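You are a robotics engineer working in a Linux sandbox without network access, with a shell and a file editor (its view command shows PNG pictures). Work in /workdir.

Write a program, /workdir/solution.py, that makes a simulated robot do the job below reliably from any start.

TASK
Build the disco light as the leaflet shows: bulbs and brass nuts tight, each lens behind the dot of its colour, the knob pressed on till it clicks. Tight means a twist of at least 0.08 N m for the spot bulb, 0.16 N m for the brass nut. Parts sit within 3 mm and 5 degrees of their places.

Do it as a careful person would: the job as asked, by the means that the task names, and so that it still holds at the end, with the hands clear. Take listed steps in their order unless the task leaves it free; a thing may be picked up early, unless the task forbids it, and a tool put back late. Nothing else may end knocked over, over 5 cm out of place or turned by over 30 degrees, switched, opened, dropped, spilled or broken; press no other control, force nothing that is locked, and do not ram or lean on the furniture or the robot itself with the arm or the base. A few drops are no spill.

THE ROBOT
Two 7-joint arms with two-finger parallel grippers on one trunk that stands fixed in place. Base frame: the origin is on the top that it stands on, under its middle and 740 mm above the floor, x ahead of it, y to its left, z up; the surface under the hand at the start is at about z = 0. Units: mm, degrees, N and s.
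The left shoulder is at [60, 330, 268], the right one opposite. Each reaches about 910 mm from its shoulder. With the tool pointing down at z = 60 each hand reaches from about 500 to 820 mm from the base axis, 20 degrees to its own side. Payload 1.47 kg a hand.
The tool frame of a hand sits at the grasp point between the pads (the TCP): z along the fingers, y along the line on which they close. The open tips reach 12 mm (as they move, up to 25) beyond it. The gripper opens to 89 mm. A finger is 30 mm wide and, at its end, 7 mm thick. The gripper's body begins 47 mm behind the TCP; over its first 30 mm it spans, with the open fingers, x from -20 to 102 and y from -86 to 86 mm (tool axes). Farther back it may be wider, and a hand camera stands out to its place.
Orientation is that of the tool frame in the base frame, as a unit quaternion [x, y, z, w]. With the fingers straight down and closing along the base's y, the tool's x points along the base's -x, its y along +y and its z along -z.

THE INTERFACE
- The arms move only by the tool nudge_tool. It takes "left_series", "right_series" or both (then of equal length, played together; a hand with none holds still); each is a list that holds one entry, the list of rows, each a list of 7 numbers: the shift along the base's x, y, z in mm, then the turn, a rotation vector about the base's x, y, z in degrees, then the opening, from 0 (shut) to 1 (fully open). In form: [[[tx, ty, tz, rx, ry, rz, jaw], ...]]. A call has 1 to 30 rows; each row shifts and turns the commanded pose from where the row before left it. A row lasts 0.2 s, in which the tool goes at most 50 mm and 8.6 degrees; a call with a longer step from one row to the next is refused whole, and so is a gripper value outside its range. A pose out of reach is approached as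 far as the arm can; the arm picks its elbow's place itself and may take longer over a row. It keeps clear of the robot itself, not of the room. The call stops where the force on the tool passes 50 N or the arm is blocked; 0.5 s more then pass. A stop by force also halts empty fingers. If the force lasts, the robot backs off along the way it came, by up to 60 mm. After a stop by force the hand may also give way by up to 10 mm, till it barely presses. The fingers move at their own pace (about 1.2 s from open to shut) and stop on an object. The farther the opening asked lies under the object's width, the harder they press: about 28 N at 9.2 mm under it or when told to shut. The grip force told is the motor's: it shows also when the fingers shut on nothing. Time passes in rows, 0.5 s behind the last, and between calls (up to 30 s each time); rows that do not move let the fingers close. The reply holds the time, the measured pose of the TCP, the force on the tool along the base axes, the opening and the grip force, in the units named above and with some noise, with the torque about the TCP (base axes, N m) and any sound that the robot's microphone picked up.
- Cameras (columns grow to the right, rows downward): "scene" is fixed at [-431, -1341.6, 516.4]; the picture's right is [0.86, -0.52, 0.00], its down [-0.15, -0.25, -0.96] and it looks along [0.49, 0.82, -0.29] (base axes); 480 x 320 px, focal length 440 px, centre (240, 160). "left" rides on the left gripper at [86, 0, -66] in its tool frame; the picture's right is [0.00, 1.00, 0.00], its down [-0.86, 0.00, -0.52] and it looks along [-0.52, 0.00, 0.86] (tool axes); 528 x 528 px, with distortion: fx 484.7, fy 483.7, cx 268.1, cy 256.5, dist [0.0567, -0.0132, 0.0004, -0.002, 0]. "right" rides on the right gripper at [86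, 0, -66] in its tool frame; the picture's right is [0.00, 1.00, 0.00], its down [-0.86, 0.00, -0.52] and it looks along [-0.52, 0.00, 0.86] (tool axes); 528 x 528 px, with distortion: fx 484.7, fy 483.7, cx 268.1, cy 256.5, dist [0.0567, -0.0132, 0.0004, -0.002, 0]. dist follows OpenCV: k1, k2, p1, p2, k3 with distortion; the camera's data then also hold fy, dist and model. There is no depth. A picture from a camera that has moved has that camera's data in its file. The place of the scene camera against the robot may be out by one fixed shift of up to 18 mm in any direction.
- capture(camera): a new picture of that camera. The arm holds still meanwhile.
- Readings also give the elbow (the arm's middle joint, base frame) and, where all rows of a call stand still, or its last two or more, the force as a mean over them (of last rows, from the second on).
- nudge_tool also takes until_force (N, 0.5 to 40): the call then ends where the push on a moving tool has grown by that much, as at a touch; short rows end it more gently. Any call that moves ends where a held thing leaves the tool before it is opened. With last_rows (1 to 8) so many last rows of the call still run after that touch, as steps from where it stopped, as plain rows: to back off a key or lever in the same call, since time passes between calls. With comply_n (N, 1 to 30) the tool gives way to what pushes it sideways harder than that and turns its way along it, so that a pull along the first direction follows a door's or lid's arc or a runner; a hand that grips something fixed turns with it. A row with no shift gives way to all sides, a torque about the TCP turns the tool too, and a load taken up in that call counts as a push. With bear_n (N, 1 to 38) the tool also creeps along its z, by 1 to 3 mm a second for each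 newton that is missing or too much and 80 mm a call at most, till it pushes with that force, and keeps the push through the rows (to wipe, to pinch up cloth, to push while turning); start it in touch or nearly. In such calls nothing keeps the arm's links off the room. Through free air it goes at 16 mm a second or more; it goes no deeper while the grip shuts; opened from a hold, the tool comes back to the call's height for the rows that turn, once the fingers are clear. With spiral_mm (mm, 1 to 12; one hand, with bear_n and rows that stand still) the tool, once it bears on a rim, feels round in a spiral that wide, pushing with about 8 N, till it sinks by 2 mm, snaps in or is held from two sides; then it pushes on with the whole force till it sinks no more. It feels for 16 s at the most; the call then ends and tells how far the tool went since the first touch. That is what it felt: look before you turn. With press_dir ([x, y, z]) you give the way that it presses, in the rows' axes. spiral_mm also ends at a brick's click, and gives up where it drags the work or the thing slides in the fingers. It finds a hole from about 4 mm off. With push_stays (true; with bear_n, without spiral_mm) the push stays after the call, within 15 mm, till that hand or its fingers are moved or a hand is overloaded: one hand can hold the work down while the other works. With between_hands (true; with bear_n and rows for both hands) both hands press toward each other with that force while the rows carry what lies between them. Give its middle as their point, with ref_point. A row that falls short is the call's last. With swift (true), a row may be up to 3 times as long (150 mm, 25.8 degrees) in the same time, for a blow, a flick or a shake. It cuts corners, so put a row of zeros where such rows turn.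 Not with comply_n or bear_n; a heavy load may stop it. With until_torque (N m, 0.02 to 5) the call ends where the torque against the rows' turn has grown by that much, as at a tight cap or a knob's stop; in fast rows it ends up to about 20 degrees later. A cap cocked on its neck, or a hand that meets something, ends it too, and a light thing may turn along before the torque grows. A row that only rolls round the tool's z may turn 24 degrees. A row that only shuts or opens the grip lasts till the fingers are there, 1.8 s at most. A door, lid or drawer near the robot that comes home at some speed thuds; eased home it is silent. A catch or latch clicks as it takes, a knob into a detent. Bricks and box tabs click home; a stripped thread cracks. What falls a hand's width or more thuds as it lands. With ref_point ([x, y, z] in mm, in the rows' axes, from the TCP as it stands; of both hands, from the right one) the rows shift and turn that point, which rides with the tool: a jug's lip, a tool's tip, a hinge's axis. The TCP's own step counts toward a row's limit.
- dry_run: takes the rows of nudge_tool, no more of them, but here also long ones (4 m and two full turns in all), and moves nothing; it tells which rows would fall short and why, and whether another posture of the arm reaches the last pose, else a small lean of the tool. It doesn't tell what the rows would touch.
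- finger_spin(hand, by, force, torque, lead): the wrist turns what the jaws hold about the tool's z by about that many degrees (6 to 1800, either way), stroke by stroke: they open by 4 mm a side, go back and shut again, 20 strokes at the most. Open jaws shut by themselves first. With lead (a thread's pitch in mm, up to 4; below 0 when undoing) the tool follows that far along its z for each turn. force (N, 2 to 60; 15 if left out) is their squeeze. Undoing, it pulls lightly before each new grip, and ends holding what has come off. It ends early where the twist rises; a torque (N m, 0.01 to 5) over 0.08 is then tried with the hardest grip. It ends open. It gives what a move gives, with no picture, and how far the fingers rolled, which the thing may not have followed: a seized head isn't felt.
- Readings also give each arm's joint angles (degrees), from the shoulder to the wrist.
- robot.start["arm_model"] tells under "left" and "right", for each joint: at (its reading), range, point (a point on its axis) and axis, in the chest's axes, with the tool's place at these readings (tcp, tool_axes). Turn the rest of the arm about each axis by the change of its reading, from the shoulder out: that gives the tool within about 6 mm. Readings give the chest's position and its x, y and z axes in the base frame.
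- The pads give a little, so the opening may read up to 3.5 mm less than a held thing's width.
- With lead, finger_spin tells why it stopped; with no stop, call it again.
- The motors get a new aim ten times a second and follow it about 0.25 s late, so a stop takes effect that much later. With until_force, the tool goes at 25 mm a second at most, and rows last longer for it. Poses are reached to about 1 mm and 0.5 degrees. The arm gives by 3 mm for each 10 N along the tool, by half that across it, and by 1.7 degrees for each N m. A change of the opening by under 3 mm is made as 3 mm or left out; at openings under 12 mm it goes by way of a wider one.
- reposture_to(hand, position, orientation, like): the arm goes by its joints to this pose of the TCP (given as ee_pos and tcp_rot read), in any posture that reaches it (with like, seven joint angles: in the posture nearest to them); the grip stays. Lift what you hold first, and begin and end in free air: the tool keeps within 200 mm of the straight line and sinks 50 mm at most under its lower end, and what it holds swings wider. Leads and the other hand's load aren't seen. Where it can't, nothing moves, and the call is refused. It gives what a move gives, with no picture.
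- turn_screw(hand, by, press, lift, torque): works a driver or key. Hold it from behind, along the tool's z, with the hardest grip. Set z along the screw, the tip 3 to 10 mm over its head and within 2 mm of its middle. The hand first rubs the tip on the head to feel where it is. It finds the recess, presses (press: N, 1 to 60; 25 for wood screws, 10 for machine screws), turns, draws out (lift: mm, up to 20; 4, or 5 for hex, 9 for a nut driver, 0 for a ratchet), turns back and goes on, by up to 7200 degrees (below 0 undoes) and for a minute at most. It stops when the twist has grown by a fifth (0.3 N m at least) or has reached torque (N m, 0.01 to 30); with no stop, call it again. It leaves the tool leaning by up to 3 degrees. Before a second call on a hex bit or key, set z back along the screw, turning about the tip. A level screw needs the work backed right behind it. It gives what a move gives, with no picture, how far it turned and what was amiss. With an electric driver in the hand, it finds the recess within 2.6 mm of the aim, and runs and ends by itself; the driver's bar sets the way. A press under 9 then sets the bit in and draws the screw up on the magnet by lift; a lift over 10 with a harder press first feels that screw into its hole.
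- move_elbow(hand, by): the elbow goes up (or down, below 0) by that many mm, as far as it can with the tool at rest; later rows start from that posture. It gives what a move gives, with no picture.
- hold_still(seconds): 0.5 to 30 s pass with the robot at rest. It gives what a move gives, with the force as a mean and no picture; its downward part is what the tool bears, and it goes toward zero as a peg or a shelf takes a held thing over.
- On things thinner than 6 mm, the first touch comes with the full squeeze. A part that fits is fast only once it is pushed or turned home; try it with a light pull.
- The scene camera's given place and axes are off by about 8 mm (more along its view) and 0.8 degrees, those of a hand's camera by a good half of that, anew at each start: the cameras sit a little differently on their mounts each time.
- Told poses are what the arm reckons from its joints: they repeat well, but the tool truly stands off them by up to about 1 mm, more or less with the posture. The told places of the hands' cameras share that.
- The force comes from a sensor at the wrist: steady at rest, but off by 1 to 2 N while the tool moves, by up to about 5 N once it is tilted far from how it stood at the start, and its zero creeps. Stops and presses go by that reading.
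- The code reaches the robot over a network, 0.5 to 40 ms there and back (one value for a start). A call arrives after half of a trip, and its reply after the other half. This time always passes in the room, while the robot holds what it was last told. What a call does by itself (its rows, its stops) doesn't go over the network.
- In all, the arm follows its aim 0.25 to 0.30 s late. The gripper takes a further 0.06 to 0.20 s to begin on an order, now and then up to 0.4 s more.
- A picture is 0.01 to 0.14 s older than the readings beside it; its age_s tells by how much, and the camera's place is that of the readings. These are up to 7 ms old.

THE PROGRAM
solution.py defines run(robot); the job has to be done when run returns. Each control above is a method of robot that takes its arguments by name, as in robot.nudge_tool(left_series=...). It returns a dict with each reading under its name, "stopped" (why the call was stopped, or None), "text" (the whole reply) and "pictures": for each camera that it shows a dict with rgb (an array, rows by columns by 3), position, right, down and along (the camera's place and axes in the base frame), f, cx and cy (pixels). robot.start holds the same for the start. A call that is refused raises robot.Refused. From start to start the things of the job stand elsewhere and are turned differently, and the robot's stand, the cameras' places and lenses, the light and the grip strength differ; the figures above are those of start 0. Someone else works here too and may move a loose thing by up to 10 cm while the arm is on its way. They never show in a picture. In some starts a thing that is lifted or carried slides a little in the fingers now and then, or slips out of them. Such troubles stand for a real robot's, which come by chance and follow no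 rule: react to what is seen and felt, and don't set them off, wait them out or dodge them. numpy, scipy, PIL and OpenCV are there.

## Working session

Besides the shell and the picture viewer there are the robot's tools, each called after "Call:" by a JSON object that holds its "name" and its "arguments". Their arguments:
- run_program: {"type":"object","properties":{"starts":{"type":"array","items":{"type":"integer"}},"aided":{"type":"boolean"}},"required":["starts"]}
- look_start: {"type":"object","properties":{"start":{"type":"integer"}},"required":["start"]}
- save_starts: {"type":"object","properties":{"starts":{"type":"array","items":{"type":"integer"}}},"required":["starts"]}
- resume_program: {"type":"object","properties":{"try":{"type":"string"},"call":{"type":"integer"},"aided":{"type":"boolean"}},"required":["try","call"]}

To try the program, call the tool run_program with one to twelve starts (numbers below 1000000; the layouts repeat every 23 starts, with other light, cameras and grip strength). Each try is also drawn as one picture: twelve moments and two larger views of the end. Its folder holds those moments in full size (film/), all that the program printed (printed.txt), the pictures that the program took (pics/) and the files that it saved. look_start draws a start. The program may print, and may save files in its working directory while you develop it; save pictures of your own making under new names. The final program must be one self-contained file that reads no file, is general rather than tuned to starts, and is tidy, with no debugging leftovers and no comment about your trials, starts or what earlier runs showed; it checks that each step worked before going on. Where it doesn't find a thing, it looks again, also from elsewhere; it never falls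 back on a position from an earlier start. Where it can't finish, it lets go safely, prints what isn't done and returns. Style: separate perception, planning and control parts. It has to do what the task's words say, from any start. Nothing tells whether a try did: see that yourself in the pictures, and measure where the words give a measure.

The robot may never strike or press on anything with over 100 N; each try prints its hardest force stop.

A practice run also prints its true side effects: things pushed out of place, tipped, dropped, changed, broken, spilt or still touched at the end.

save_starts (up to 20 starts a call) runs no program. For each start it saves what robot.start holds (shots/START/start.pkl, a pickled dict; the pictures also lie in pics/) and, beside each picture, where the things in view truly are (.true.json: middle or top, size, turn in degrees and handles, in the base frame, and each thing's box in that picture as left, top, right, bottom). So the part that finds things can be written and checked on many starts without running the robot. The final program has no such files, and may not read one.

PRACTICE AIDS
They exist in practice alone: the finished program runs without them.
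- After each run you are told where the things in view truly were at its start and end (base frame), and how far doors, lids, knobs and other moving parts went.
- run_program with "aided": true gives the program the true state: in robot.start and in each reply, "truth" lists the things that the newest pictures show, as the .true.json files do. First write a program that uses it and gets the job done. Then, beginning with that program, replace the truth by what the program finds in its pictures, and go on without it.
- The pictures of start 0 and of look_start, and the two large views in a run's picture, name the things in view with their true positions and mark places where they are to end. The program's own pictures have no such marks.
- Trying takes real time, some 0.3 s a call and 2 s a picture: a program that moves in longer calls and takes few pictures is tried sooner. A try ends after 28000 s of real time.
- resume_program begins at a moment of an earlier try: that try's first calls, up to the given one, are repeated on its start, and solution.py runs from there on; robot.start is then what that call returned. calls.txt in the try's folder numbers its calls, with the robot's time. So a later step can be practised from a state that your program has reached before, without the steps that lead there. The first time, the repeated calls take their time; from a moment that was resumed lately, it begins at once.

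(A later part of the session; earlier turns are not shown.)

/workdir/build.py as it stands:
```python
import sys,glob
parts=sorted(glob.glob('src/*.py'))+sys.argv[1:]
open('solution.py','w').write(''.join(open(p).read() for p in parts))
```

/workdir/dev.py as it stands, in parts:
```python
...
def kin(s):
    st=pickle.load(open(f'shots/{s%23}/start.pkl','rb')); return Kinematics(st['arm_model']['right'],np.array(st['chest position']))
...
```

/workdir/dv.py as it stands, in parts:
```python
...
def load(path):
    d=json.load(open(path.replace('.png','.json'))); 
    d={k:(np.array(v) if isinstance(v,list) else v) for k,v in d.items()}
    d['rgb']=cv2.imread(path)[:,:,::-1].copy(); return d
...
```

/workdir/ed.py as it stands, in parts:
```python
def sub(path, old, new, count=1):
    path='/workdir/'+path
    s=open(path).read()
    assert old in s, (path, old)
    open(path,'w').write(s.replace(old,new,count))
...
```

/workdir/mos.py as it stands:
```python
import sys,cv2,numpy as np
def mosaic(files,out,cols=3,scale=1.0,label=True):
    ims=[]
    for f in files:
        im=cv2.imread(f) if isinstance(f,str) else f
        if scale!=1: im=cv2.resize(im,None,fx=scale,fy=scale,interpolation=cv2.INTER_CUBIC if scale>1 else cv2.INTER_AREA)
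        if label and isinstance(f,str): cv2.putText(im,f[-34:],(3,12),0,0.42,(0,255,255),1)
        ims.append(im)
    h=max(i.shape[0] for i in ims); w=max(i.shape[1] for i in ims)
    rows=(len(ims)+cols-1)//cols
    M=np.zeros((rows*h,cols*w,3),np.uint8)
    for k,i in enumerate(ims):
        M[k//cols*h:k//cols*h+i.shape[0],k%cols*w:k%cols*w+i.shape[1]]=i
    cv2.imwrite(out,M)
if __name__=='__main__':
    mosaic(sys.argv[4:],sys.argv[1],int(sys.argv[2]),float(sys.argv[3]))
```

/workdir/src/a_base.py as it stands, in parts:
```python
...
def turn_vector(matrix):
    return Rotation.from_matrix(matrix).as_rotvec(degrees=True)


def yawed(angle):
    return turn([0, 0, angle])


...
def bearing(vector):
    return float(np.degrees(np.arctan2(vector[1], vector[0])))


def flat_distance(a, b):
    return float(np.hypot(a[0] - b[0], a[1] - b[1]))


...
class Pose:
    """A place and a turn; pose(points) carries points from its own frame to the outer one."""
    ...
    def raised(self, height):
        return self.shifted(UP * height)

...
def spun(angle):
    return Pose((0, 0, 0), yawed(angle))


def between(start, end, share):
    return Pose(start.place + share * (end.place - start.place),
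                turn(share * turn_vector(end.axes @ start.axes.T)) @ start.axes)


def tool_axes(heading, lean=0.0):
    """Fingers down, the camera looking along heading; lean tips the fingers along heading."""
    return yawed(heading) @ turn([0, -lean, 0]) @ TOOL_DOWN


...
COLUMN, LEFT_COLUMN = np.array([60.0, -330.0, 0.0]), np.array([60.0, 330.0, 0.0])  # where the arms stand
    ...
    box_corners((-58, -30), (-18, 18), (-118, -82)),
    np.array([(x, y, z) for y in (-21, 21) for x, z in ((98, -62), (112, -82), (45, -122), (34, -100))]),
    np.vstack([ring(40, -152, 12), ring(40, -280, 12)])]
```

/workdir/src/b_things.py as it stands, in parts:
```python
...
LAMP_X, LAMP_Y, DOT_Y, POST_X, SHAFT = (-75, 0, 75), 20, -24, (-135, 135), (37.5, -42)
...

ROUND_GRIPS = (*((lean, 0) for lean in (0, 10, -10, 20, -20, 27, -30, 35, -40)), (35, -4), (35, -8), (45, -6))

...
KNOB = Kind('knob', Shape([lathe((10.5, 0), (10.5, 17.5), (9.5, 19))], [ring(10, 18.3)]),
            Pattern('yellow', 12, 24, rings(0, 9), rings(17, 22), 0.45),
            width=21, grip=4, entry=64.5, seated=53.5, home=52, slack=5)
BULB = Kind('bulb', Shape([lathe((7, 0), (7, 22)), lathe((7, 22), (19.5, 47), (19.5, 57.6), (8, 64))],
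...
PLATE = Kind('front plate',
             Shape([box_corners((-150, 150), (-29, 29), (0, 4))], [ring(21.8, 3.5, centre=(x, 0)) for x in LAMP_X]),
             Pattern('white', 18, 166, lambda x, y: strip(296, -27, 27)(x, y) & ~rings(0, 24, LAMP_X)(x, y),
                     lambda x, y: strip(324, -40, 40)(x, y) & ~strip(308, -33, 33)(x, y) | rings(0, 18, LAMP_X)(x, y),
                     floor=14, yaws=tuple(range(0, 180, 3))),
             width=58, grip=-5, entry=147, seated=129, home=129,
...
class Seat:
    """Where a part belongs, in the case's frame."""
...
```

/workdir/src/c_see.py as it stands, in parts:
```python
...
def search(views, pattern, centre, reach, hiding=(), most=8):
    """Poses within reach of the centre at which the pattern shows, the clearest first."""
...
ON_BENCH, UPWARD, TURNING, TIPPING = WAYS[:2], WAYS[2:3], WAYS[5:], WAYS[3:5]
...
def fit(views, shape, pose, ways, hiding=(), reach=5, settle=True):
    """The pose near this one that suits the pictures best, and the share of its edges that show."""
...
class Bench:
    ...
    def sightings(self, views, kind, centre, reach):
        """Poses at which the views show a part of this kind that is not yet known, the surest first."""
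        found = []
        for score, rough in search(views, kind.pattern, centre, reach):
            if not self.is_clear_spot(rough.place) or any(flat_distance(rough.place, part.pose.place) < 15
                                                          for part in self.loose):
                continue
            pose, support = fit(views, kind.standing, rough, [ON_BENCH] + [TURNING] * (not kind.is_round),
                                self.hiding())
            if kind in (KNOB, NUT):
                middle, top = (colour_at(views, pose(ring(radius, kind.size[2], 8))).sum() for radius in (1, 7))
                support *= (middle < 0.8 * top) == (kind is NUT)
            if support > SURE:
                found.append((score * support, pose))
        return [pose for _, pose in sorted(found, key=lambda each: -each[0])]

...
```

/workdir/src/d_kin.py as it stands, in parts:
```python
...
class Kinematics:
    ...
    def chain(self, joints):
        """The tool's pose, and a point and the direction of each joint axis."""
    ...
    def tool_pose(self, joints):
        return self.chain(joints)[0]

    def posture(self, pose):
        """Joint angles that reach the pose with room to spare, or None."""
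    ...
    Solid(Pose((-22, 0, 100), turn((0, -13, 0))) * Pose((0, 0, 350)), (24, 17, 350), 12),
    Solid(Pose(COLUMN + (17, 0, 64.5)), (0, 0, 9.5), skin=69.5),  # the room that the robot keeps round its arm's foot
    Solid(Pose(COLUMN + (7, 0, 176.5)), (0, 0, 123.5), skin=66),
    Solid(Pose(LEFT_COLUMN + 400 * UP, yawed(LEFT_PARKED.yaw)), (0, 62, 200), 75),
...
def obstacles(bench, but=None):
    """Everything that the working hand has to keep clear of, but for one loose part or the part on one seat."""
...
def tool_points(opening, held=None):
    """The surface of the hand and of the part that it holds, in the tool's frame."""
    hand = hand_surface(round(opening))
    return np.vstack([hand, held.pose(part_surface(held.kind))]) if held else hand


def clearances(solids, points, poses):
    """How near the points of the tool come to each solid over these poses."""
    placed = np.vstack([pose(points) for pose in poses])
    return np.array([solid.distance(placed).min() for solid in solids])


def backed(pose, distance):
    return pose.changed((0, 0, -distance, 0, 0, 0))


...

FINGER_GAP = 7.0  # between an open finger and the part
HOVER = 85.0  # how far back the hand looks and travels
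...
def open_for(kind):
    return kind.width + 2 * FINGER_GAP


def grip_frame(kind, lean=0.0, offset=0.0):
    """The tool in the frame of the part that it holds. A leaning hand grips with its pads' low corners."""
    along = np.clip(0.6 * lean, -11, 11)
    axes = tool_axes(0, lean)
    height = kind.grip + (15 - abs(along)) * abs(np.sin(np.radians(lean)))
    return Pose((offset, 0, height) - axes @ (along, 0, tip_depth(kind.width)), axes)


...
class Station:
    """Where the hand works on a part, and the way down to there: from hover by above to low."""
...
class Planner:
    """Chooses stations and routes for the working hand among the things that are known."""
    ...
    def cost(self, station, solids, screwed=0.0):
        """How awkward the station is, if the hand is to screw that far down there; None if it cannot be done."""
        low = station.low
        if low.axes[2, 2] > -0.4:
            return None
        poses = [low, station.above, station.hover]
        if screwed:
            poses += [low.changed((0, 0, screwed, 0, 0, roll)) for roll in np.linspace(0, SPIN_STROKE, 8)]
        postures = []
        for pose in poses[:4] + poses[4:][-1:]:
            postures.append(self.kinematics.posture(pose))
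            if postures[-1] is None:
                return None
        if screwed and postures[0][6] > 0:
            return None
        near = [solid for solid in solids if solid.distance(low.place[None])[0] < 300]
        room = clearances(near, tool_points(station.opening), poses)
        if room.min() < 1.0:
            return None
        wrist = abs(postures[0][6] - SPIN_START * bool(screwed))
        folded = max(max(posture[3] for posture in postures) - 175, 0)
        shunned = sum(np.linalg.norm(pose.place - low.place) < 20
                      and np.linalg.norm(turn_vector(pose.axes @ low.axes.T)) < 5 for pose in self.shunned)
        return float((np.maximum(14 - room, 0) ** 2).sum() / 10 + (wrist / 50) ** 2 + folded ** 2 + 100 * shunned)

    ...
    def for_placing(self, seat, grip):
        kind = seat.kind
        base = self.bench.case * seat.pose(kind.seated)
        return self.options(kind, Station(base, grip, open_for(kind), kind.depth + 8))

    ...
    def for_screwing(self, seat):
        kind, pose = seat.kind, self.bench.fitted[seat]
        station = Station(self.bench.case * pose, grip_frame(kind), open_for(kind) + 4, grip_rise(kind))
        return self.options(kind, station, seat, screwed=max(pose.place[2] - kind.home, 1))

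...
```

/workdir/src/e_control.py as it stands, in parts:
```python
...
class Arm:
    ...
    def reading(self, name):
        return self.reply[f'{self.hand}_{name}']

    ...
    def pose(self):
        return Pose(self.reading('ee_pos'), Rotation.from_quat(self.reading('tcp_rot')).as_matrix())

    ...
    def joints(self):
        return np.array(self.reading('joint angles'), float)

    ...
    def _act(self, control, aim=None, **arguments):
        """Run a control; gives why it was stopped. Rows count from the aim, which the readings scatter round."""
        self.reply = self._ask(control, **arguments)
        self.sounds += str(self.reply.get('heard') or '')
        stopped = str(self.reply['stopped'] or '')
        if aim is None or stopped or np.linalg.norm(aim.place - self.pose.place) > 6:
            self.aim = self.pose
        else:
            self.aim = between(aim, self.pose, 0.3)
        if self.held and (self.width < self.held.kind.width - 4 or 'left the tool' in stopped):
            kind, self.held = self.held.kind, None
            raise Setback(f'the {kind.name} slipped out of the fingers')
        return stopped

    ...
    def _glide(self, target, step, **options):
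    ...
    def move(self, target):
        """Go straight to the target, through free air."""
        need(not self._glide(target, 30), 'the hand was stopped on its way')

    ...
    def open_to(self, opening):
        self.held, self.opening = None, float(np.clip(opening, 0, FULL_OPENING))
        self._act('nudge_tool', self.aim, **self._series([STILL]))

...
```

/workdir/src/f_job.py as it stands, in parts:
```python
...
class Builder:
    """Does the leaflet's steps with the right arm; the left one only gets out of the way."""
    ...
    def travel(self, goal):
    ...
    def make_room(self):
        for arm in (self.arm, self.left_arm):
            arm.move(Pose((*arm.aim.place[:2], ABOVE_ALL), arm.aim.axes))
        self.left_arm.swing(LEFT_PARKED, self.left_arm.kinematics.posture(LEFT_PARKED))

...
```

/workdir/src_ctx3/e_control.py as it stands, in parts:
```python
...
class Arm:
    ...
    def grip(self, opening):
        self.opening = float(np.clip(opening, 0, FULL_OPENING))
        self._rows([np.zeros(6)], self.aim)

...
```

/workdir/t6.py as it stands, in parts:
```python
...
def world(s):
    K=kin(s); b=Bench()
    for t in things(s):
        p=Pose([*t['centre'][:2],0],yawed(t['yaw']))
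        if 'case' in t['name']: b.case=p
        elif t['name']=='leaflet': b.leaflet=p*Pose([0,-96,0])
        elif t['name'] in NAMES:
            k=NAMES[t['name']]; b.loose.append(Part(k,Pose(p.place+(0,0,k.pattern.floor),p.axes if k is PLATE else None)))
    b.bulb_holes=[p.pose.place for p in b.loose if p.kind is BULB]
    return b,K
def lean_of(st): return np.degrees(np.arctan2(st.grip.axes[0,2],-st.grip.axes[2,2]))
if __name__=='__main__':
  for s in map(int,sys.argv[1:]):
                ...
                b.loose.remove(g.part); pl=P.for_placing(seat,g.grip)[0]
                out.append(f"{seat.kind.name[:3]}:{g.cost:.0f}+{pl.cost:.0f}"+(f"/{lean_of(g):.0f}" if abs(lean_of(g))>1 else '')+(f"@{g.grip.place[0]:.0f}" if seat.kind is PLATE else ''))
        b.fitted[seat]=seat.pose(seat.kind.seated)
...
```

```bash
cd /workdir && cat > t7.py <<'E'
import sys; A=sys.argv[1:]; sys.argv=sys.argv[:1]
exec(open('t6.py').read().split("if __name__")[0])
def why(P,st,but,n=4):
    S=obstacles(P.bench,but); out=[]
    for spin in range(0,360,15):
        s=replace(st,spin=spin); poses=[s.low,s.above,s.hover]
        q=[P.kinematics.posture(p) for p in poses]
        room=np.array([clearances(S,tool_points(s.opening),[p]) for p in poses])
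        i,j=np.unravel_index(room.argmin(),room.shape)
        out.append((room.min()-100*any(x is None for x in q),spin,i,j,S[j].pose.place.round().tolist(),[None if x is None else int(x[3]) for x in q]))
    return sorted(out,key=lambda e:-e[0])[:n]
if __name__=='__main__':
  for s in map(int,A):
    b,K=world(s); P=Planner(b,K); part=[p for p in b.loose if p.kind is KNOB][0]; print('==',s,part.pose.place,flat_distance(part.pose.place,COLUMN))
    for lean,off in [(27,0),(35,0),(35,-4),(35,-8),(45,-6),(45,0),(55,-6),(40,-8)]:
        g=grip_frame(KNOB,lean,off)
        for w in why(P,Station(part.pose,g,35,30,True),part,1): print(lean,off,[round(w[0],1),*w[1:]],'places',len(P.for_placing(Seat(KNOB,*SHAFT),g)))
E
OMP_NUM_THREADS=1 python3 t7.py 10 17 21 18; grep -n "" runs/022_start22/printed.txt | cut -c1-150 | head -70
```

```text
== 10 [ 156. -338.    0.] 96.33275663033837
27 0 [np.float64(-6.2), 165, np.int64(0), np.int64(16), [334.0, -255.0, 0.0], [179, 175, 162]] places 14
35 0 [np.float64(-12.1), 135, np.int64(0), np.int64(4), [77.0, -330.0, 64.0], [174, 169, 156]] places 14
35 -4 [np.float64(-9.1), 135, np.int64(0), np.int64(4), [77.0, -330.0, 64.0], [173, 169, 156]] places 14
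35 -8 [np.float64(-6.2), 135, np.int64(0), np.int64(4), [77.0, -330.0, 64.0], [173, 168, 155]] places 14
45 -6 [np.float64(-7.3), 135, np.int64(0), np.int64(4), [77.0, -330.0, 64.0], [164, 159, 145]] places 11
45 0 [np.float64(-11.9), 135, np.int64(0), np.int64(4), [77.0, -330.0, 64.0], [165, 160, 146]] places 12
55 -6 [np.float64(-14.1), 120, np.int64(0), np.int64(0), [0.0, 0.0, -100.0], [159, 151, 136]] places 6
40 -8 [np.float64(-6.1), 135, np.int64(0), np.int64(4), [77.0, -330.0, 64.0], [168, 163, 150]] places 14
== 17 [ 156. -326.    0.] 96.08329719571451
27 0 [np.float64(-6.2), 180, np.int64(0), np.int64(16), [285.0, -250.0, 0.0], [179, 174, 161]] places 11
35 0 [np.float64(-13.5), 135, np.int64(0), np.int64(4), [77.0, -330.0, 64.0], [175, 171, 157]] places 13
35 -4 [np.float64(-12.1), 135, np.int64(0), np.int64(16), [285.0, -250.0, 0.0], [174, 170, 157]] places 13
35 -8 [np.float64(-9.1), 135, np.int64(0), np.int64(16), [285.0, -250.0, 0.0], [174, 169, 156]] places 13
45 -6 [np.float64(-11.3), 120, np.int64(0), np.int64(4), [77.0, -330.0, 64.0], [168, 163, 149]] places 9
45 0 [np.float64(-13.2), 135, np.int64(0), np.int64(4), [77.0, -330.0, 64.0], [167, 161, 147]] places 10
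55 -6 [np.float64(-14.1), 120, np.int64(0), np.int64(0), [0.0, 0.0, -100.0], [160, 153, 138]] places 6
40 -8 [np.float64(-9.3), 135, np.int64(0), np.int64(16), [285.0, -250.0, 0.0], [169, 164, 151]] places 13
== 21 [ 157. -307.    0.] 99.68951800465283
27 0 [np.float64(-6.2), 180, np.int64(0), np.int64(15), [323.0, -243.0, 0.0], [178, 174, 161]] places 14
35 0 [np.float64(-9.4), 240, np.int64(0), np.int64(4), [77.0, -330.0, 64.0], [174, 170, 157]] places 14
35 -4 [np.float64(-6.6), 240, np.int64(0), np.int64(4), [77.0, -330.0, 64.0], [174, 169, 156]] places 14
35 -8 [np.float64(-3.9), 240, np.int64(0), np.int64(4), [77.0, -330.0, 64.0], [173, 168, 155]] places 14
45 -6 [np.float64(-6.8), 255, np.int64(0), np.int64(4), [77.0, -330.0, 64.0], [168, 162, 149]] places 11
45 0 [np.float64(-9.2), 240, np.int64(0), np.int64(4), [77.0, -330.0, 64.0], [166, 160, 147]] places 12
55 -6 [np.float64(-14.1), 120, np.int64(0), np.int64(0), [0.0, 0.0, -100.0], [162, 155, 141]] places 7
40 -8 [np.float64(-3.8), 240, np.int64(0), np.int64(4), [77.0, -330.0, 64.0], [169, 164, 150]] places 14
== 18 [ 194. -347.    0.] 135.07405376311175
27 0 [np.float64(0.6), 105, np.int64(0), np.int64(14), [299.0, -255.0, 0.0], [179, 176, 164]] places 12
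35 0 [np.float64(-0.6), 105, np.int64(0), np.int64(14), [299.0, -255.0, 0.0], [173, 169, 157]] places 13
35 -4 [np.float64(0.2), 90, np.int64(0), np.int64(14), [299.0, -255.0, 0.0], [177, 173, 161]] places 14
35 -8 [np.float64(0.4), 90, np.int64(0), np.int64(14), [299.0, -255.0, 0.0], [176, 172, 161]] places 14
45 -6 [np.float64(-5.9), 105, np.int64(0), np.int64(14), [299.0, -255.0, 0.0], [164, 159, 146]] places 10
45 0 [np.float64(-2.2), 90, np.int64(0), np.int64(14), [299.0, -255.0, 0.0], [170, 165, 153]] places 11
55 -6 [np.float64(-14.1), 75, np.int64(0), np.int64(0), [0.0, 0.0, -100.0], [167, 161, 148]] places 7
40 -8 [np.float64(0.6), 90, np.int64(0), np.int64(14), [299.0, -255.0, 0.0], [172, 168, 156]] places 14
1:dict_keys(['stopped', 'text', 'right hand would fall short', 'pictures'])
2:35 -48 [-67.  -17.8  -1.7 174.8  14.3  56.8  10.5] right hand would fall short: row 2, 3 (row 2: the arm would meet the robot's body; short by 19.0 
3:35 -30 [-57.8 -15.   -1.  172.4   9.1  57.2   6.5] right hand would fall short: row 2, 3 (row 2: the arm would meet the robot's body; short by 8.0 m
4:35 -15 [-50.1 -13.8  -0.5 171.2   4.5  57.5   3.2] every row is in reach
5:35 0 [-42.4 -13.4  -0.  170.8  -0.   57.6  -0. ] every row is in reach
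6:35 15 [-34.7 -13.8   0.5 171.2  -4.6  57.5  -3.2] right hand would fall short: row 2, 3 (row 2: the arm would meet the robot's body; short by 8.0 mm
7:35 30 [-27.1 -15.    1.  172.4  -9.1  57.2  -6.5] right hand would fall short: row 2, 3 (row 2: the arm would meet the robot's body; short by 17.0 m
8:35 48 [-17.9 -17.7   1.6 174.8 -14.3  56.7 -10.5] right hand would fall short: row 2, 3 (row 2: the arm would meet the robot's body; short by 27.0 m
9:27 -48 None right hand would fall short: row 2, 3 (row 2: the arm would meet the robot's body; short by 28.0 mm and 0.0 degrees; no clear posture re
10:27 -30 [-55.4 -27.9  -1.4 179.5   8.   54.7   9.8] right hand would fall short: row 2, 3 (row 2: the arm would meet the robot's body; short by 15.0
11:27 -15 [-48.9 -26.3  -0.7 178.5   4.   54.7   4.8] right hand would fall short: row 3 (row 3: the arm would meet the robot's body; short by 28.0 mm
12:27 0 [-42.4 -25.8  -0.  178.1  -0.   54.7  -0. ] right hand would fall short: row 3 (row 3: the arm would meet the robot's body; short by 26.0 mm a
13:27 15 [-35.9 -26.3   0.7 178.5  -4.1  54.7  -4.8] right hand would fall short: row 2, 3 (row 2: the arm would meet the robot's body; short by 15.0 
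14:27 30 [-29.4 -27.9   1.4 179.5  -8.   54.7  -9.8] right hand would fall short: row 2, 3 (row 2: the arm would meet the robot's body; short by 25.0 
15:27 48 None right hand would fall short: row 2, 3 (row 2: the arm would meet the robot's body; short by 39.0 mm and 0.0 degrees; no clear posture re
16:20 -48 None right hand would fall short: row 2, 3 (row 2: the arm would meet the robot's body; short by 41.0 mm and 0.0 degrees; no clear posture r
17:20 -30 None right hand would fall short: row 2, 3 (row 2: the arm would meet the robot's body; short by 24.0 mm and 0.0 degrees; no clear posture r
18:20 -15 None right hand would fall short: row 2, 3 (row 2: the arm would meet the robot's body; short by 11.0 mm and 0.0 degrees; another posture of
19:20 0 None right hand would fall short: row 2, 3 (row 2: the arm would meet the robot's body; short by 7.0 mm and 0.0 degrees; another posture of th
20:20 15 None right hand would fall short: row 2, 3 (row 2: the arm would meet the robot's body; short by 23.0 mm and 0.0 degrees; no clear posture re
21:20 30 None right hand would fall short: row 2, 3 (row 2: the arm would meet the robot's body; short by 37.0 mm and 0.0 degrees; no clear posture re
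22:20 48 None right hand would fall short: row 2, 3 (row 2: the arm would meet the robot's body; short by 49.0 mm and 0.0 degrees; no clear posture re
```

```bash
cd /workdir && cat > t8.py <<'E'
exec(open('dev.py').read())
import re
K=kin(17); print(K.range.T); print(K.points.round(), K.axes.round(2), K.reading)
def ik(pose,j):
    def res(q):
        t=K.tool_pose(q); return np.r_[(t.place-pose.place)/5,turn_vector(pose.axes@t.axes.T)]
    s=least_squares(res,j,bounds=(K.range[:,0]+1,K.range[:,1]-1),max_nfev=60); return s.x,s.cost
rng=np.random.default_rng(0)
for lean in (15,20):
    pose=Pose((156,-326,0))*spun(180)*grip_frame(KNOB,lean)
    for i in range(40):
        q,c=ik(pose,rng.uniform(K.range[:,0]+2,K.range[:,1]-2))
        if c<1e-3: print(lean,q.round(),'elbow',K.chain(q)[1][3].round(),'wrist',K.chain(q)[1][5].round())
Q=[]
K.JOINT_MARGIN=np.array([10,25,10,-10,10,10,12])
for f,r0,row in (('runs/023_start22/out.pkl',40,'2'),('runs/024_start22/out.pkl',70,'3')):
    for o,b,l,off,z,t in pickle.load(open(f,'rb')):
        m=re.search(r'row (\d): (.*?); short by ([\d.]+) mm and ([\d.]+)',t)
        if m and m[1]==row and 'joint 4' in m[2]:
            q=K.posture(Pose(COLUMN+yawed(b)@(r0+float(m[3]),0,z),tool_axes(b+180+off,l)))
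            if q is not None: Q.append(q[3])
print(len(Q),np.percentile(Q,[0,10,50,90,100]))
E
OMP_NUM_THREADS=1 python3 t8.py
```

```text
[[-175. -116. -175.   -3. -175.  -95. -175.]
 [ 175.  118.  175.  181.  175.  178.  175.]]
[[  60. -330.  268.]
 [  60. -330.  268.]
 [  55. -255.  551.]
 [  57. -306.  565.]
 [  66. -654.  604.]
 [  66. -654.  604.]
 [  68. -730.  507.]] [[ 0.    0.    1.  ]
 [ 1.    0.06  0.  ]
 [-0.02  0.26  0.97]
 [ 1.    0.03  0.01]
 [ 0.03 -0.99 -0.11]
 [ 1.    0.03  0.  ]
 [ 0.   -0.   -1.  ]] [-86.43 -14.89  -2.02 111.26  -0.52  83.54  91.66]
15 [-76.  86.  93. 174. 108. -85. -83.] elbow [ 182. -601.  288.] wrist [ 208. -251.  273.]
15 [-76.  78.  94. 174. 111. -77. -86.] elbow [ 180. -594.  335.] wrist [ 212. -250.  272.]
15 [-109.   -6.  106.  162. -170.  -31.  167.] elbow [ 123. -302.  558.] wrist [ 289. -343.  251.]
15 [  80.   55.  -97.  171. -121.  -58.  100.] elbow [ 153. -106.  441.] wrist [ 231. -401.  267.]
15 [ -99.  -16.   91.  164. -156.  -34.  148.] elbow [ 125. -260.  550.] wrist [ 280. -367.  254.]
15 [-77.  62.  97. 172. 117. -63. -93.] elbow [ 169. -567.  411.] wrist [ 222. -250.  269.]
15 [-76.  72.  95. 173. 113. -71. -88.] elbow [ 177. -586.  365.] wrist [ 216. -250.  271.]
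15 [-76.  80.  94. 174. 110. -79. -85.] elbow [ 181. -596.  324.] wrist [ 211. -250.  272.]
20 [ 46. -81. -80. 180. -66.  95.  46.] elbow [-101. -574.  324.] wrist [ 189. -380.  283.]
20 [-44. -83.  81. 180.  67.  97. -44.] elbow [-111.  -90.  312.] wrist [ 188. -273.  283.]
20 [ 46. -81. -80. 180. -66.  95.  46.] elbow [-101. -574.  322.] wrist [ 189. -381.  283.]
20 [  72.   29.  -83.  162. -144.  -42.  131.] elbow [ 156. -206.  521.] wrist [ 286. -383.  247.]
20 [ 136.   80. -101.  180.   66.   95.  -43.] elbow [-111.  -94.  327.] wrist [ 187. -274.  283.]
20 [ -71.   33.   85.  162.  141.  -43. -125.] elbow [ 163. -465.  513.] wrist [ 280. -264.  250.]
20 [ 46. -82. -80. 180. -66.  95.  46.] elbow [-101. -575.  320.] wrist [ 189. -381.  282.]
20 [-75.  96.  89. 171. 108. -94. -83.] elbow [ 186. -597.  234.] wrist [ 229. -251.  268.]
20 [ -74.   58.   91.  167.  123.  -61. -101.] elbow [ 180. -552.  426.] wrist [ 252. -252.  259.]
20 [-44. -80.  79. 180.  65.  94. -43.] elbow [-111.  -95.  331.] wrist [ 187. -274.  283.]
20 [  49. -109.  -92.  178.  -75.  122.   55.] elbow [ -80. -574.  171.] wrist [ 197. -388.  279.]
20 [ 46. -81. -80. 180. -66.  95.  46.] elbow [-101. -574.  321.] wrist [ 189. -381.  283.]
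20 [  73.   34.  -86.  163. -139.  -45.  125.] elbow [ 158. -186.  510.] wrist [ 280. -388.  250.]
20 [ 46. -81. -80. 180. -66.  95.  46.] elbow [-101. -574.  323.] wrist [ 189. -381.  283.]
20 [-133.   85.   98.  180.  -67.   99.   47.] elbow [-100. -579.  300.] wrist [ 190. -382.  282.]
20 [ 136.   80. -101.  180.   66.   95.  -43.] elbow [-111.  -94.  327.] wrist [ 187. -274.  283.]
20 [  76.   64.  -91.  168. -119.  -67.   99.] elbow [174. -86. 396.] wrist [ 250. -401.  260.]
20 [ 47. -82. -80. 180. -66.  96.  46.] elbow [-101. -575.  318.] wrist [ 189. -381.  282.]
20 [ 47. -82. -80. 180. -66.  96.  46.] elbow [-101. -575.  317.] wrist [ 189. -381.  282.]
20 [133.  98. -93. 179.  72. 112. -49.] elbow [-101.  -83.  229.] wrist [ 192. -268.  281.]
20 [-44. -82.  80. 180.  66.  96. -44.] elbow [-111.  -92.  320.] wrist [ 187. -274.  283.]
20 [-133.   85.   98.  180.  -67.   99.   47.] elbow [ -99. -580.  299.] wrist [ 191. -382.  282.]
101 [179.93 180.51 181.26 187.92 188.27]
```

```bash
cd /workdir && cat > dev_p2.py <<'E'

def run(robot):
    np.set_printoptions(precision=2,suppress=True,linewidth=200)
    B=Builder(robot); B.make_room(); arm=B.arm
    arm.open_to(35)
    def probe(pose,name,depth=45):
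        B.travel(backed(pose.raised(40),60)); arm.move(pose.raised(40))
        s=arm._glide(pose.raised(12),4,until_force=3) or arm._glide(pose.raised(12-depth),1,until_force=2)
        p=arm.pose; print(name,'stop',s[:60],'tcp',p.place,'zrow',p.axes[2],'F',arm.reading('ft_force'),'T',arm.reading('torque'),'q',arm.joints.round())
        arm.move(arm.aim.raised(90))
    for lean,heading in ((48,90),(57,90),(66,90),(-60,0),(-70,0)):
        ax=tool_axes(heading,lean); low=(tool_points(35)@ax.T)[:,2].min()
        try: probe(Pose((0 if lean>0 else -40,-690 if lean>0 else -760,-low),ax),f'bench {lean} model {-low:.1f}',30)
        except Setback as e: print(lean,e)
    for lean in (27,33):
        pose=Pose((158,-326,0))*spun(182)*grip_frame(KNOB,lean)
        pose=pose.raised(4 if lean==27 else 14)
        try: probe(pose,f'case {lean} from z={pose.place[2]:.1f}',16 if lean==27 else 26)
        except Setback as e: print(lean,e)
E
python3 build.py dev_p2.py
```

```text
(no output)
```

Call:
{"name": "run_program", "arguments": {"starts": [17], "aided": true}}

```text
start 17: the program ran to its end; ended at 104 s after 44 calls; force stops 0; side effects: none; picture: runs/025_start17/film.png
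truly, at the start (base frame, mm): disco light case middle [285.0, -250.0, 73.0], turned -80.0 degrees; lamp barrel middle [394.0, -476.0, 38.0], turned -3.0 degrees; red lens middle [195.0, -595.0, 14.0], turned 19.0 degrees; lamp barrel middle [404.0, -555.0, 38.0], turned 24.0 degrees; green lens middle [275.0, -474.0, 14.0], turned 6.0 degrees; lamp barrel middle [362.0, -675.0, 38.0], turned -7.0 degrees; blue lens middle [320.0, -559.0, 14.0], turned 13.0 degrees; front plate middle [334.0, 99.0, 16.0], turned -96.0 degrees; spot bulb middle [157.0, 96.0, 38.0], turned 9.0 degrees; spot bulb middle [166.0, 37.0, 38.0], turned 9.0 degrees; spot bulb middle [175.0, -22.0, 38.0], turned 9.0 degrees; brass nut middle [114.0, -450.0, 8.0], turned -1.0 degrees; brass nut middle [84.0, -540.0, 8.0], turned -17.0 degrees; speed knob middle [156.0, -326.0, 10.0], turned 12.0 degrees; leaflet middle [580.0, -131.0, 133.0], turned -107.0 degrees; plate rest middle [334.0, 99.0, 7.0], turned -96.0 degrees
truly, at the end (base frame, mm): disco light case middle [285.0, -250.0, 73.0], turned -80.0 degrees; lamp barrel middle [394.0, -476.0, 38.0], turned -3.0 degrees; red lens middle [195.0, -595.0, 14.0], turned 19.0 degrees; lamp barrel middle [404.0, -555.0, 38.0], turned 24.0 degrees; lamp barrel middle [362.0, -675.0, 38.0], turned -7.0 degrees; blue lens middle [320.0, -559.0, 14.0], turned 13.0 degrees; front plate middle [334.0, 99.0, 16.0], turned -96.0 degrees; spot bulb middle [157.0, 96.0, 38.0], turned 9.0 degrees; spot bulb middle [166.0, 37.0, 38.0], turned 9.0 degrees; spot bulb middle [175.0, -22.0, 38.0], turned 9.0 degrees; brass nut middle [114.0, -450.0, 8.0], turned -1.0 degrees; brass nut middle [84.0, -540.0, 8.0], turned -17.0 degrees; speed knob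 middle [156.0, -326.0, 10.0], turned 12.0 degrees; bulb block middle [166.0, 37.0, 13.0], turned -81.0 degrees; leaflet middle [580.0, -131.0, 133.0], turned -107.0 degrees
bench 48 model 31.3 stop stopped in row 18 (right hand): the force on the tool change tcp [  -0.4 -689.8   27.7] zrow [-0.74  0.   -0.67] F [-0.1, -0.2, 0.5] T [0.04, -0.04, 0.0] q [-96.  38.  -0. 104.  -4.  86.  -4.]
bench 57 model 49.3 stop stopped in row 19 (right hand): the force on the tool change tcp [   0.  -690.2   45.1] zrow [-0.84 -0.   -0.55] F [0.2, -0.2, 0.2] T [0.0, -0.01, 0.05] q [-93.  44.  -3.  94.  -4.  99.  -6.]
bench 66 model 69.0 stop stopped in row 19 (right hand): the force on the tool change tcp [  -0.7 -690.2   64.3] zrow [-0.91  0.   -0.41] F [0.3, 0.1, 0.3] T [-0.03, -0.02, 0.06] q [-94.  50.  -1.  84.  -5. 112.  -5.]
bench -60 model 26.0 stop stopped in row 15 (right hand): the force on the tool change tcp [ -39.8 -760.5   25.3] zrow [ 0.87  0.   -0.5 ] F [-0.3, 0.1, 0.4] T [-0.01, -0.01, 0.0] q [-69.  32. -10. 125. -63.  63. 153.]
bench -70 model 26.5 stop stopped in row 17 (right hand): the force on the tool change tcp [ -39.5 -759.8   24.1] zrow [ 0.94  0.   -0.34] F [-0.3, 0.7, 0.4] T [-0.01, -0.06, 0.08] q [-67.  38.  -8. 121. -66.  73. 158.]
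case 27 from z=37.1 stop  tcp [ 166.5 -325.8   88.2] zrow [-0.45  0.   -0.89] F [-0.1, -0.4, 0.1] T [0.05, -0.01, -0.03] q [ 68. -98. -75. 167. -53. 116.  61.]
case 33 from z=47.1 stop  tcp [ 167.7 -326.2   81.7] zrow [-0.54  0.   -0.84] F [-0.2, -0.1, 0.0] T [0.01, -0.03, -0.01] q [  76. -116.  -82.  161.  -56.  132.   74.]
```

```bash
cd /workdir && tail -12 runs/025_start17/calls.txt | cut -c1-400; grep -v "^ " runs/021_start22/spy.txt | sed -n '60,100p' | cut -c1-330 | grep -v capture | head -24
```

```text
33 65.9 s nudge_tool
34 74.1 s nudge_tool
35 80.5 s nudge_tool
36 81.2 s nudge_tool
37 82.8 s reposture_to
38 84.2 s reposture_to
39 85.1 s nudge_tool
40 86.1 s nudge_tool
41 94.5 s nudge_tool
42 101.6 s nudge_tool
43 102.9 s nudge_tool
44 103.7 s nudge_tool
60 t=97.8 repos look_for>look_from>travel>swing p=[265.7, -594.6, 391.2] F=[0.0, -0.3, 0.0] w=35.2 g=0.1 q=[-51, -37, -1, 127, -1, 78, 1]  
62 t=99.9 repos look_for>look_from>travel>swing p=[343.6, -508.3, 392.0] F=[0.4, -0.2, 0.0] w=35.2 g=0.1 q=[-32, -37, 0, 126, 0, 78, 0]  
64 t=102.8 nudge pick>grip p=[343.6, -508.4, 391.8] F=[0.3, -0.6, -0.1] w=35.2 g=0.0 q=[-32, -37, 0, 126, 0, 78, 0]  
65 t=104.6 repos pick>travel>swing p=[134.6, -452.2, 132.3] F=[0.5, 1.7, -0.5] w=35.2 g=0.1 q=[-71, -28, -3, 161, 8, 82, 13]  
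67 t=105.8 nudge pick>move p=[134.7, -414.5, 79.3] F=[0.6, 1.4, -0.5] w=35.2 g=0.1 q=[-69, -28, -2, 171, 11, 71, 13]  
69 t=106.6 nudge pick>feel>move p=[134.7, -414.6, 79.4] F=[0.6, 1.4, -0.5] w=35.2 g=0.0 q=[-69, -28, -2, 171, 11, 71, 13]  
70 t=107.8 nudge pick>grip p=[134.7, -414.6, 79.3] F=[0.6, 1.3, -0.5] w=10.0 g=0.0 q=[-69, -28, -2, 171, 11, 71, 13]  
71 t=109.0 nudge pick>grip p=[134.7, -414.6, 79.3] F=[0.5, 1.2, -0.7] w=35.2 g=0.1 q=[-69, -28, -2, 171, 11, 71, 13]  
72 t=109.7 nudge pick>withdraw>move p=[134.6, -414.5, 84.7] F=[0.2, 1.4, -0.7] w=35.2 g=0.0 q=[-69, -30, -2, 171, 11, 72, 13]  
73 t=111.1 nudge pick>withdraw>move p=[134.5, -463.3, 180.1] F=[0.3, 1.5, -0.8] w=35.2 g=0.1 q=[-72, -32, -3, 154, 8, 91, 14]  
74 t=113.2 repos look_for>look_from>travel>swing p=[265.0, -595.1, 390.8] F=[0.4, -0.2, 0.2] w=35.2 g=0.0 q=[-51, -37, -1, 127, -1, 78, 1]  
75 t=114.8 nudge look_for>look_from>travel>move p=[266.6, -595.1, 392.2] F=[0.2, 0.0, 0.2] w=35.2 g=0.0 q=[-51, -37, -1, 126, -1, 78, 1]  
77 t=116.8 repos look_for>look_from>travel>swing p=[343.7, -509.6, 391.7] F=[-0.4, -0.5, -0.1] w=35.2 g=0.2 q=[-32, -37, 0, 126, 0, 78, 0]  
78 t=117.6 nudge look_for>look_from>travel>move p=[343.7, -509.6, 391.7] F=[-0.4, -0.5, 0.1] w=35.2 g=0.0 q=[-32, -37, 0, 126, 0, 78, 0]  
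80 t=120.6 nudge pick>grip p=[343.7, -509.6, 391.7] F=[-0.1, -0.8, -0.1] w=35.2 g=0.1 q=[-32, -37, 0, 126, 0, 78, 0]  
81 t=123.0 repos pick>travel>swing p=[134.2, -453.3, 132.8] F=[0.4, 1.1, -1.2] w=35.2 g=0.1 q=[-72, -29, -2, 161, 8, 82, 13]  
83 t=124.2 nudge pick>move p=[135.2, -414.8, 79.2] F=[0.4, 1.3, -0.5] w=35.2 g=0.1 q=[-69, -28, -1, 171, 11, 71, 13]  
85 t=125.2 nudge pick>feel>move p=[135.2, -414.6, 77.3] F=[0.6, 1.0, -0.6] w=35.2 g=0.1 q=[-69, -28, -2, 172, 11, 70, 13]  
86 t=127.4 nudge pick>grip p=[134.5, -414.0, 77.0] F=[0.5, 1.5, -0.8] w=10.0 g=0.1 q=[-69, -28, -2, 172, 11, 70, 13]  
87 t=128.8 nudge pick>grip p=[134.5, -414.0, 77.0] F=[0.6, 1.4, -0.9] w=35.2 g=0.1 q=[-69, -28, -2, 172, 11, 70, 13]  
88 t=129.7 nudge pick>withdraw>move p=[134.6, -413.4, 106.7] F=[-0.2, 1.2, -0.5] w=35.2 g=0.0 q=[-69, -35, -2, 170, 10, 78, 14]  
89 t=131.0 nudge pick>withdraw>move p=[134.6, -462.5, 176.7] F=[0.3, 1.8, -0.9] w=35.2 g=0.0 q=[-70, -31, -4, 155, 7, 90, 15]  
90 t=132.6 repos look_for>look_from>travel>swing p=[264.2, -596.4, 392.2] F=[0.0, -0.4, -0.1] w=35.2 g=0.0 q=[-54, -37, 1, 126, 1, 78, -1]  
92 t=134.0 repos look_for>look_from>travel>swing p=[343.7, -510.4, 391.5] F=[0.0, -0.3, 0.3] w=35.2 g=0.1 q=[-32, -37, 0, 126, 0, 78, 0]  
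```

```bash
cd /workdir && python3 - <<'E'
from ed import *
sub('src/b_things.py','((98, -62), (112, -82), (45, -122), (34, -100))','((96, -64), (108, -81), (45, -122), (34, -100))') if False else None
sub('src/a_base.py','((98, -62), (112, -82), (45, -122), (34, -100))','((96, -64), (108, -81), (45, -122), (34, -100))') if '(98, -62)' in open('src/a_base.py').read() else sub('src/b_things.py','((98, -62), (112, -82), (45, -122), (34, -100))','((96, -64), (108, -81), (45, -122), (34, -100))')
sub('src/e_control.py','''        if aim is None or stopped or np.linalg.norm(aim.place - self.pose.place) > 6:
            self.aim = self.pose
        else:
            self.aim = between(aim, self.pose, 0.3)
''','''        if aim and not stopped and np.linalg.norm(aim.place - self.pose.place) > 6:
            stopped = 'the arm fell short'
        self.aim = between(aim, self.pose, 0.3) if aim and not stopped else self.pose
''')
E
cat > t8.py <<'E'
exec(open('t6.py').read().split("if __name__")[0])
for s in (10,17,21,18,0,15,22):
    b,K=world(s); part=[p for p in b.loose if p.kind is KNOB][0]; S=obstacles(b,part); print('==',s)
    base=Pose(part.pose.place,yawed(bearing(COLUMN-part.pose.place)))
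    for lean,off,lift in [(22,0,4),(22,-4,4),(24,0,3),(24,-3,3),(24,0,6),(27,0,0),(27,0,4),(27,0,7),(27,-3,5),(30,0,7)]:
        best=None
        for spin in (0,7.5,-7.5,15,-15):
            st=Station(base,grip_frame(KNOB,lean,off).raised(lift),35,30,True,spin=spin); poses=[st.low,st.above,st.hover]
            q=K.posture(st.low)
            room=clearances(S,tool_points(35),poses); g=min(room[4:6]); o=np.delete(room,[0,4,5]).min()
            e=(min(g,o)-100*(q is None),spin,g,o,q is not None and q[3])
            if best is None or e[0]>best[0]: best=e
        print('  ',(lean,off,lift),'spin %.1f guard %.1f other %.1f q4 %.1f'%best[1:])
E
OMP_NUM_THREADS=1 python3 t8.py
```

```text
== 10
   (22, 0, 4) spin 0.0 guard -3.8 other 10.2 q4 0.0
   (22, -4, 4) spin 0.0 guard -0.1 other 10.2 q4 0.0
   (24, 0, 3) spin 0.0 guard -3.0 other 5.3 q4 0.0
   (24, -3, 3) spin 0.0 guard -0.4 other 5.3 q4 0.0
   (24, 0, 6) spin 0.0 guard -4.3 other 8.3 q4 0.0
   (27, 0, 0) spin 0.0 guard -1.5 other -3.5 q4 179.1
   (27, 0, 4) spin 0.0 guard -3.3 other 0.5 q4 179.0
   (27, 0, 7) spin 0.0 guard -4.6 other 3.5 q4 178.9
   (27, -3, 5) spin 0.0 guard -1.1 other 1.5 q4 178.4
   (30, 0, 7) spin 0.0 guard -4.6 other -2.4 q4 176.2
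== 17
   (22, 0, 4) spin 0.0 guard -3.9 other 10.2 q4 0.0
   (22, -4, 4) spin 0.0 guard -0.2 other 9.1 q4 0.0
   (24, 0, 3) spin 0.0 guard -3.1 other 5.3 q4 0.0
   (24, -3, 3) spin 0.0 guard -0.5 other 4.6 q4 0.0
   (24, 0, 6) spin 0.0 guard -4.4 other 8.3 q4 0.0
   (27, 0, 0) spin 0.0 guard -1.5 other -3.5 q4 179.2
   (27, 0, 4) spin 0.0 guard -3.3 other 0.5 q4 179.0
   (27, 0, 7) spin 0.0 guard -4.7 other 3.5 q4 178.9
   (27, -3, 5) spin 0.0 guard -1.2 other 1.3 q4 178.4
   (30, 0, 7) spin 0.0 guard -4.7 other -2.4 q4 176.2
== 21
   (22, 0, 4) spin 0.0 guard -0.9 other 10.2 q4 0.0
   (22, -4, 4) spin 0.0 guard 2.8 other 10.2 q4 0.0
   (24, 0, 3) spin 0.0 guard -0.3 other 5.3 q4 0.0
   (24, -3, 3) spin 0.0 guard 2.4 other 5.3 q4 0.0
   (24, 0, 6) spin 0.0 guard -1.5 other 8.3 q4 0.0
   (27, 0, 0) spin 0.0 guard 1.2 other -3.5 q4 178.5
   (27, 0, 4) spin 0.0 guard -0.5 other 0.5 q4 178.3
   (27, 0, 7) spin 0.0 guard -1.9 other 3.5 q4 178.3
   (27, -3, 5) spin 0.0 guard 1.6 other 1.5 q4 177.7
   (30, 0, 7) spin 0.0 guard -1.9 other -2.4 q4 175.5
== 18
   (22, 0, 4) spin -7.5 guard 29.6 other -2.2 q4 176.3
   (22, -4, 4) spin -7.5 guard 33.3 other -2.0 q4 175.6
   (24, 0, 3) spin -7.5 guard 30.0 other -2.1 q4 174.5
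   (24, -3, 3) spin -15.0 guard 30.2 other -2.6 q4 174.2
   (24, 0, 6) spin -7.5 guard 28.9 other -2.1 q4 174.4
   (27, 0, 0) spin -15.0 guard 28.5 other -3.5 q4 172.1
   (27, 0, 4) spin -15.0 guard 27.1 other -2.4 q4 172.0
   (27, 0, 7) spin -15.0 guard 26.2 other -2.4 q4 171.9
   (27, -3, 5) spin -7.5 guard 32.3 other -2.2 q4 171.1
   (30, 0, 7) spin -7.5 guard 29.1 other -2.4 q4 168.9
== 0
   (22, 0, 4) spin -7.5 guard 7.7 other 13.3 q4 0.0
   (22, -4, 4) spin -7.5 guard 11.3 other 11.7 q4 0.0
   (24, 0, 3) spin -7.5 guard 8.2 other 11.4 q4 0.0
   (24, -3, 3) spin -7.5 guard 10.9 other 10.1 q4 179.8
   (24, 0, 6) spin -7.5 guard 7.0 other 13.6 q4 0.0
   (27, 0, 0) spin -7.5 guard 9.6 other 7.6 q4 177.7
   (27, 0, 4) spin -7.5 guard 7.8 other 10.1 q4 177.6
   (27, 0, 7) spin -7.5 guard 6.6 other 12.6 q4 177.5
   (27, -3, 5) spin -7.5 guard 10.1 other 9.9 q4 177.0
   (30, 0, 7) spin -7.5 guard 6.7 other 10.7 q4 174.8
== 15
   (22, 0, 4) spin -7.5 guard -0.0 other 7.3 q4 0.0
   (22, -4, 4) spin -7.5 guard 4.0 other 10.0 q4 0.0
   (24, 0, 3) spin -7.5 guard 1.0 other 7.5 q4 0.0
   (24, -3, 3) spin -7.5 guard 3.6 other 9.5 q4 0.0
   (24, 0, 6) spin -7.5 guard -0.3 other 10.1 q4 0.0
   (27, 0, 0) spin -7.5 guard 2.4 other 6.7 q4 179.6
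   (27, 0, 4) spin -7.5 guard 0.7 other 9.9 q4 179.5
   (27, 0, 7) spin -7.5 guard -0.7 other 12.6 q4 179.4
   (27, -3, 5) spin -7.5 guard 2.8 other 12.4 q4 178.9
   (30, 0, 7) spin -7.5 guard -0.6 other 14.2 q4 176.7
== 22
   (22, 0, 4) spin -7.5 guard 5.5 other 5.9 q4 0.0
   (22, -4, 4) spin -7.5 guard 9.1 other 8.5 q4 0.0
   (24, 0, 3) spin -7.5 guard 6.0 other 6.5 q4 0.0
   (24, -3, 3) spin -7.5 guard 8.7 other 8.5 q4 0.0
   (24, 0, 6) spin -7.5 guard 4.8 other 6.5 q4 0.0
   (27, 0, 0) spin -7.5 guard 7.4 other 7.3 q4 178.3
   (27, 0, 4) spin -7.5 guard 5.7 other 7.3 q4 178.1
   (27, 0, 7) spin -7.5 guard 4.4 other 7.3 q4 178.0
   (27, -3, 5) spin -7.5 guard 7.9 other 8.5 q4 177.5
   (30, 0, 7) spin -7.5 guard 4.5 other 8.2 q4 175.3
```

```bash
cd /workdir && python3 - <<'E'
from ed import *
sub('src/b_things.py','''(35, -4), (35, -8), (45, -6))''','''(25, -5), (25, -10), (35, -6))''')
sub('src/b_things.py','''width=21, grip=4,''','''width=21, grip=6,''')
sub('src/d_kin.py','FINGER_GAP = 7.0','FINGER_GAP = 5.0')
sub('src/d_kin.py','skin=69.5)','skin=67)')
sub('src/d_kin.py','skin=66)','skin=64)')
sub('src/d_kin.py','open_for(kind) + 4, grip_rise','open_for(kind) + 8, grip_rise')
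sub('src/d_kin.py','''        return float((np.maximum(14 - room, 0) ** 2).sum() / 10 + (wrist / 50) ** 2 + folded ** 2 + 100 * shunned)''',
'''        cramped = (0.1 * np.maximum(14 - room, 0) ** 2 + 2 * np.maximum(5 - room, 0) ** 2).sum()
        return float(cramped + (wrist / 50) ** 2 + folded ** 2 + 100 * shunned)''')
sub('src/c_see.py','''            pose, support = fit(views, kind.standing, rough, [ON_BENCH] + [TURNING] * (not kind.is_round),
''','''            if kind.is_round:  # any turn suits it, so let it face the arm
                rough = Pose(rough.place, yawed(bearing(COLUMN - rough.place)))
            pose, support = fit(views, kind.standing, rough, [ON_BENCH] + [TURNING] * (not kind.is_round),
''')
sub('t6.py','p.axes if k is PLATE else None','p.axes if k is PLATE else yawed(bearing(COLUMN-p.place))')
sub('t6.py','''f"/{lean_of(g):.0f}" if abs(lean_of(g))>1 else '')''','''f"/{lean_of(g):.0f},{g.spin},{g.grip.place[0]:.0f}" if abs(lean_of(g))>1 else '')''')
E
export OMP_NUM_THREADS=1; (python3 t6.py 0 2 4 6 8 10 12 14 16 18 20 22 > v/p0.txt 2>&1 &  python3 t6.py 1 3 5 7 9 11 13 15 17 19 21 > v/p1.txt 2>&1; wait); cat v/p0.txt v/p1.txt | sed -E 's/ [a-z]{3}:[01]\+[0-6](@0)?\b//g'
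```

```text
0 kno:28+2/27,0,-2(p6/15) bulb:? blu:0+7 gre:0+7 red:0+7 fro:9+2@-37 nut:14+1/10,0,2 nut:19+1/20,0,2 18s
2 kno:10+2/10,0,2(p0/0) blu:0+7 gre:0+7 red:0+7 fro:9+2@-37 nut:9+1 nut:27+1/35,345,-5 17s
4 kno:14+2/20,0,2(p6/15) bulb:? blu:0+7 gre:0+7 red:0+7 fro:8+2@-37 nut:14+1/10,0,2 nut:14+1/10,0,2 17s
6 kno:20+2/27,330,-2(p6/15) blu:0+7 gre:0+7 red:0+7 fro:8+2@-37 nut:14+1/10,0,2 nut:23+1/27,0,-2 19s
8 kno:17+2/27,0,-2(p6/15) blu:0+7 gre:0+7 red:0+7 fro:9+2@-37 nut:9+1 nut:19+1/20,0,2 18s
10 kno:91+2/25,0,-11(p0/0) bul:4+0/10,0,2 blu:0+7 gre:0+7 red:0+7 fro:8+1@-37 nut:9+1 nut:19+1/20,0,2 19s
12 kno:6+2(p0/0) bul:6+0/10,60,2 bul:8+0/20,60,2 bul:17+0/20,315,2 blu:0+7 gre:0+7 red:0+7 fro:14+2@-37 nut:9+1 nut:9+1 41s
14 kno:11+2/10,300,2(p6/15) blu:0+7 gre:17+8/27,330,-1 red:0+7 fro:9+2@-37 nut:9+1 nut:19+1/20,0,2 20s
16 kno:14+2/20,0,2(p12/15) bul:4+0/10,0,2 bar:4+1/10,0,2 blu:0+7 gre:0+7 red:0+7 fro:9+1@-37 nut:17+1/10,0,2 nut:20+1/20,0,2 20s
18 kno:42+2/20,330,2(p6/15) bulb:? bulb:? blu:0+7 gre:0+7 red:0+7 fro:9+2@-37 nut:9+1 nut:14+1/10,0,2 18s
20 kno:26+2/35,0,-5(p6/15) blu:0+7 gre:0+7 red:0+7 fro:9+2@-37 nut:9+1 nut:14+1/10,0,2 21s
22 kno:37+2/27,0,-2(p12/30) bul:4+0/10,0,2 bar:4+1/10,0,2 blu:4+6/10,0,2 gre:0+7 red:0+7 fro:8+1@-37 nut:19+1/20,0,2 nut:19+1/20,0,2 23s
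1 kno:10+2/10,15,2(p0/0) blu:0+7 gre:0+7 red:0+7 fro:8+2@-37 nut:9+1 nut:32+1/35,0,-5 18s
3 kno:10+2/10,0,2(p0/0) blu:0+7 gre:19+8/35,315,-5 red:0+7 fro:9+2@-37 nut:15+1/10,0,2 nut:23+1/27,0,-2 20s
5 kno:14+2/10,0,2(p0/0) blu:0+7 gre:15+8/27,345,-1 red:0+7 fro:9+2@-37 nut:9+1 nut:14+1/10,0,2 19s
7 kno:6+2(p0/0) bul:4+0/10,45,2 bul:8+0/20,45,2 bul:8+0/20,0,2 blu:0+7 gre:0+7 red:0+7 fro:16+9@-55 nut:9+1 nut:9+1 47s
9 kno:10+2/10,0,2(p6/15) blu:0+7 gre:0+7 red:0+7 fro:8+2@-37 nut:9+1 nut:23+1/27,0,-2 17s
11 kno:6+2(p0/0) bul:5+0/10,45,2 bul:9+0/20,30,2 bul:11+0/27,0,-1 blu:0+7 gre:0+7 red:0+7 fro:9+9@0 nut:9+1 nut:9+1 21s
13 kno:14+2/20,0,2(p0/0) bul:8+0/20,45,2 bul:11+0/27,60,-1 bul:8+0/20,0,2 blu:0+7 gre:0+7 red:0+7 fro:10+3@37 nut:9+1 nut:9+1 22s
15 kno:42+2/35,345,-11(p6/15) blu:0+7 gre:0+7 red:0+7 fro:8+2@-37 nut:14+1/10,0,2 nut:14+1/10,0,2 19s
17 kno:142+2/25,0,-6(p6/15) blu:0+7 gre:0+7 red:0+7 fro:8+2@-37 nut:14+1/10,0,2 nut:23+1/27,0,-2 21s
19 kno:59+2/20,0,2(p6/15) bulb:? blu:0+7 gre:1+7 red:0+7 fro:9+2@-37 nut:9+1 nut:23+1/27,0,-2 20s
21 kno:81+2/25,0,-6(p0/0) bulb:? blu:0+7 gre:8+7/20,0,2 red:0+7 fro:9+2@-37 nut:14+1/10,0,2 nut:26+1/27,0,-2 21s
```

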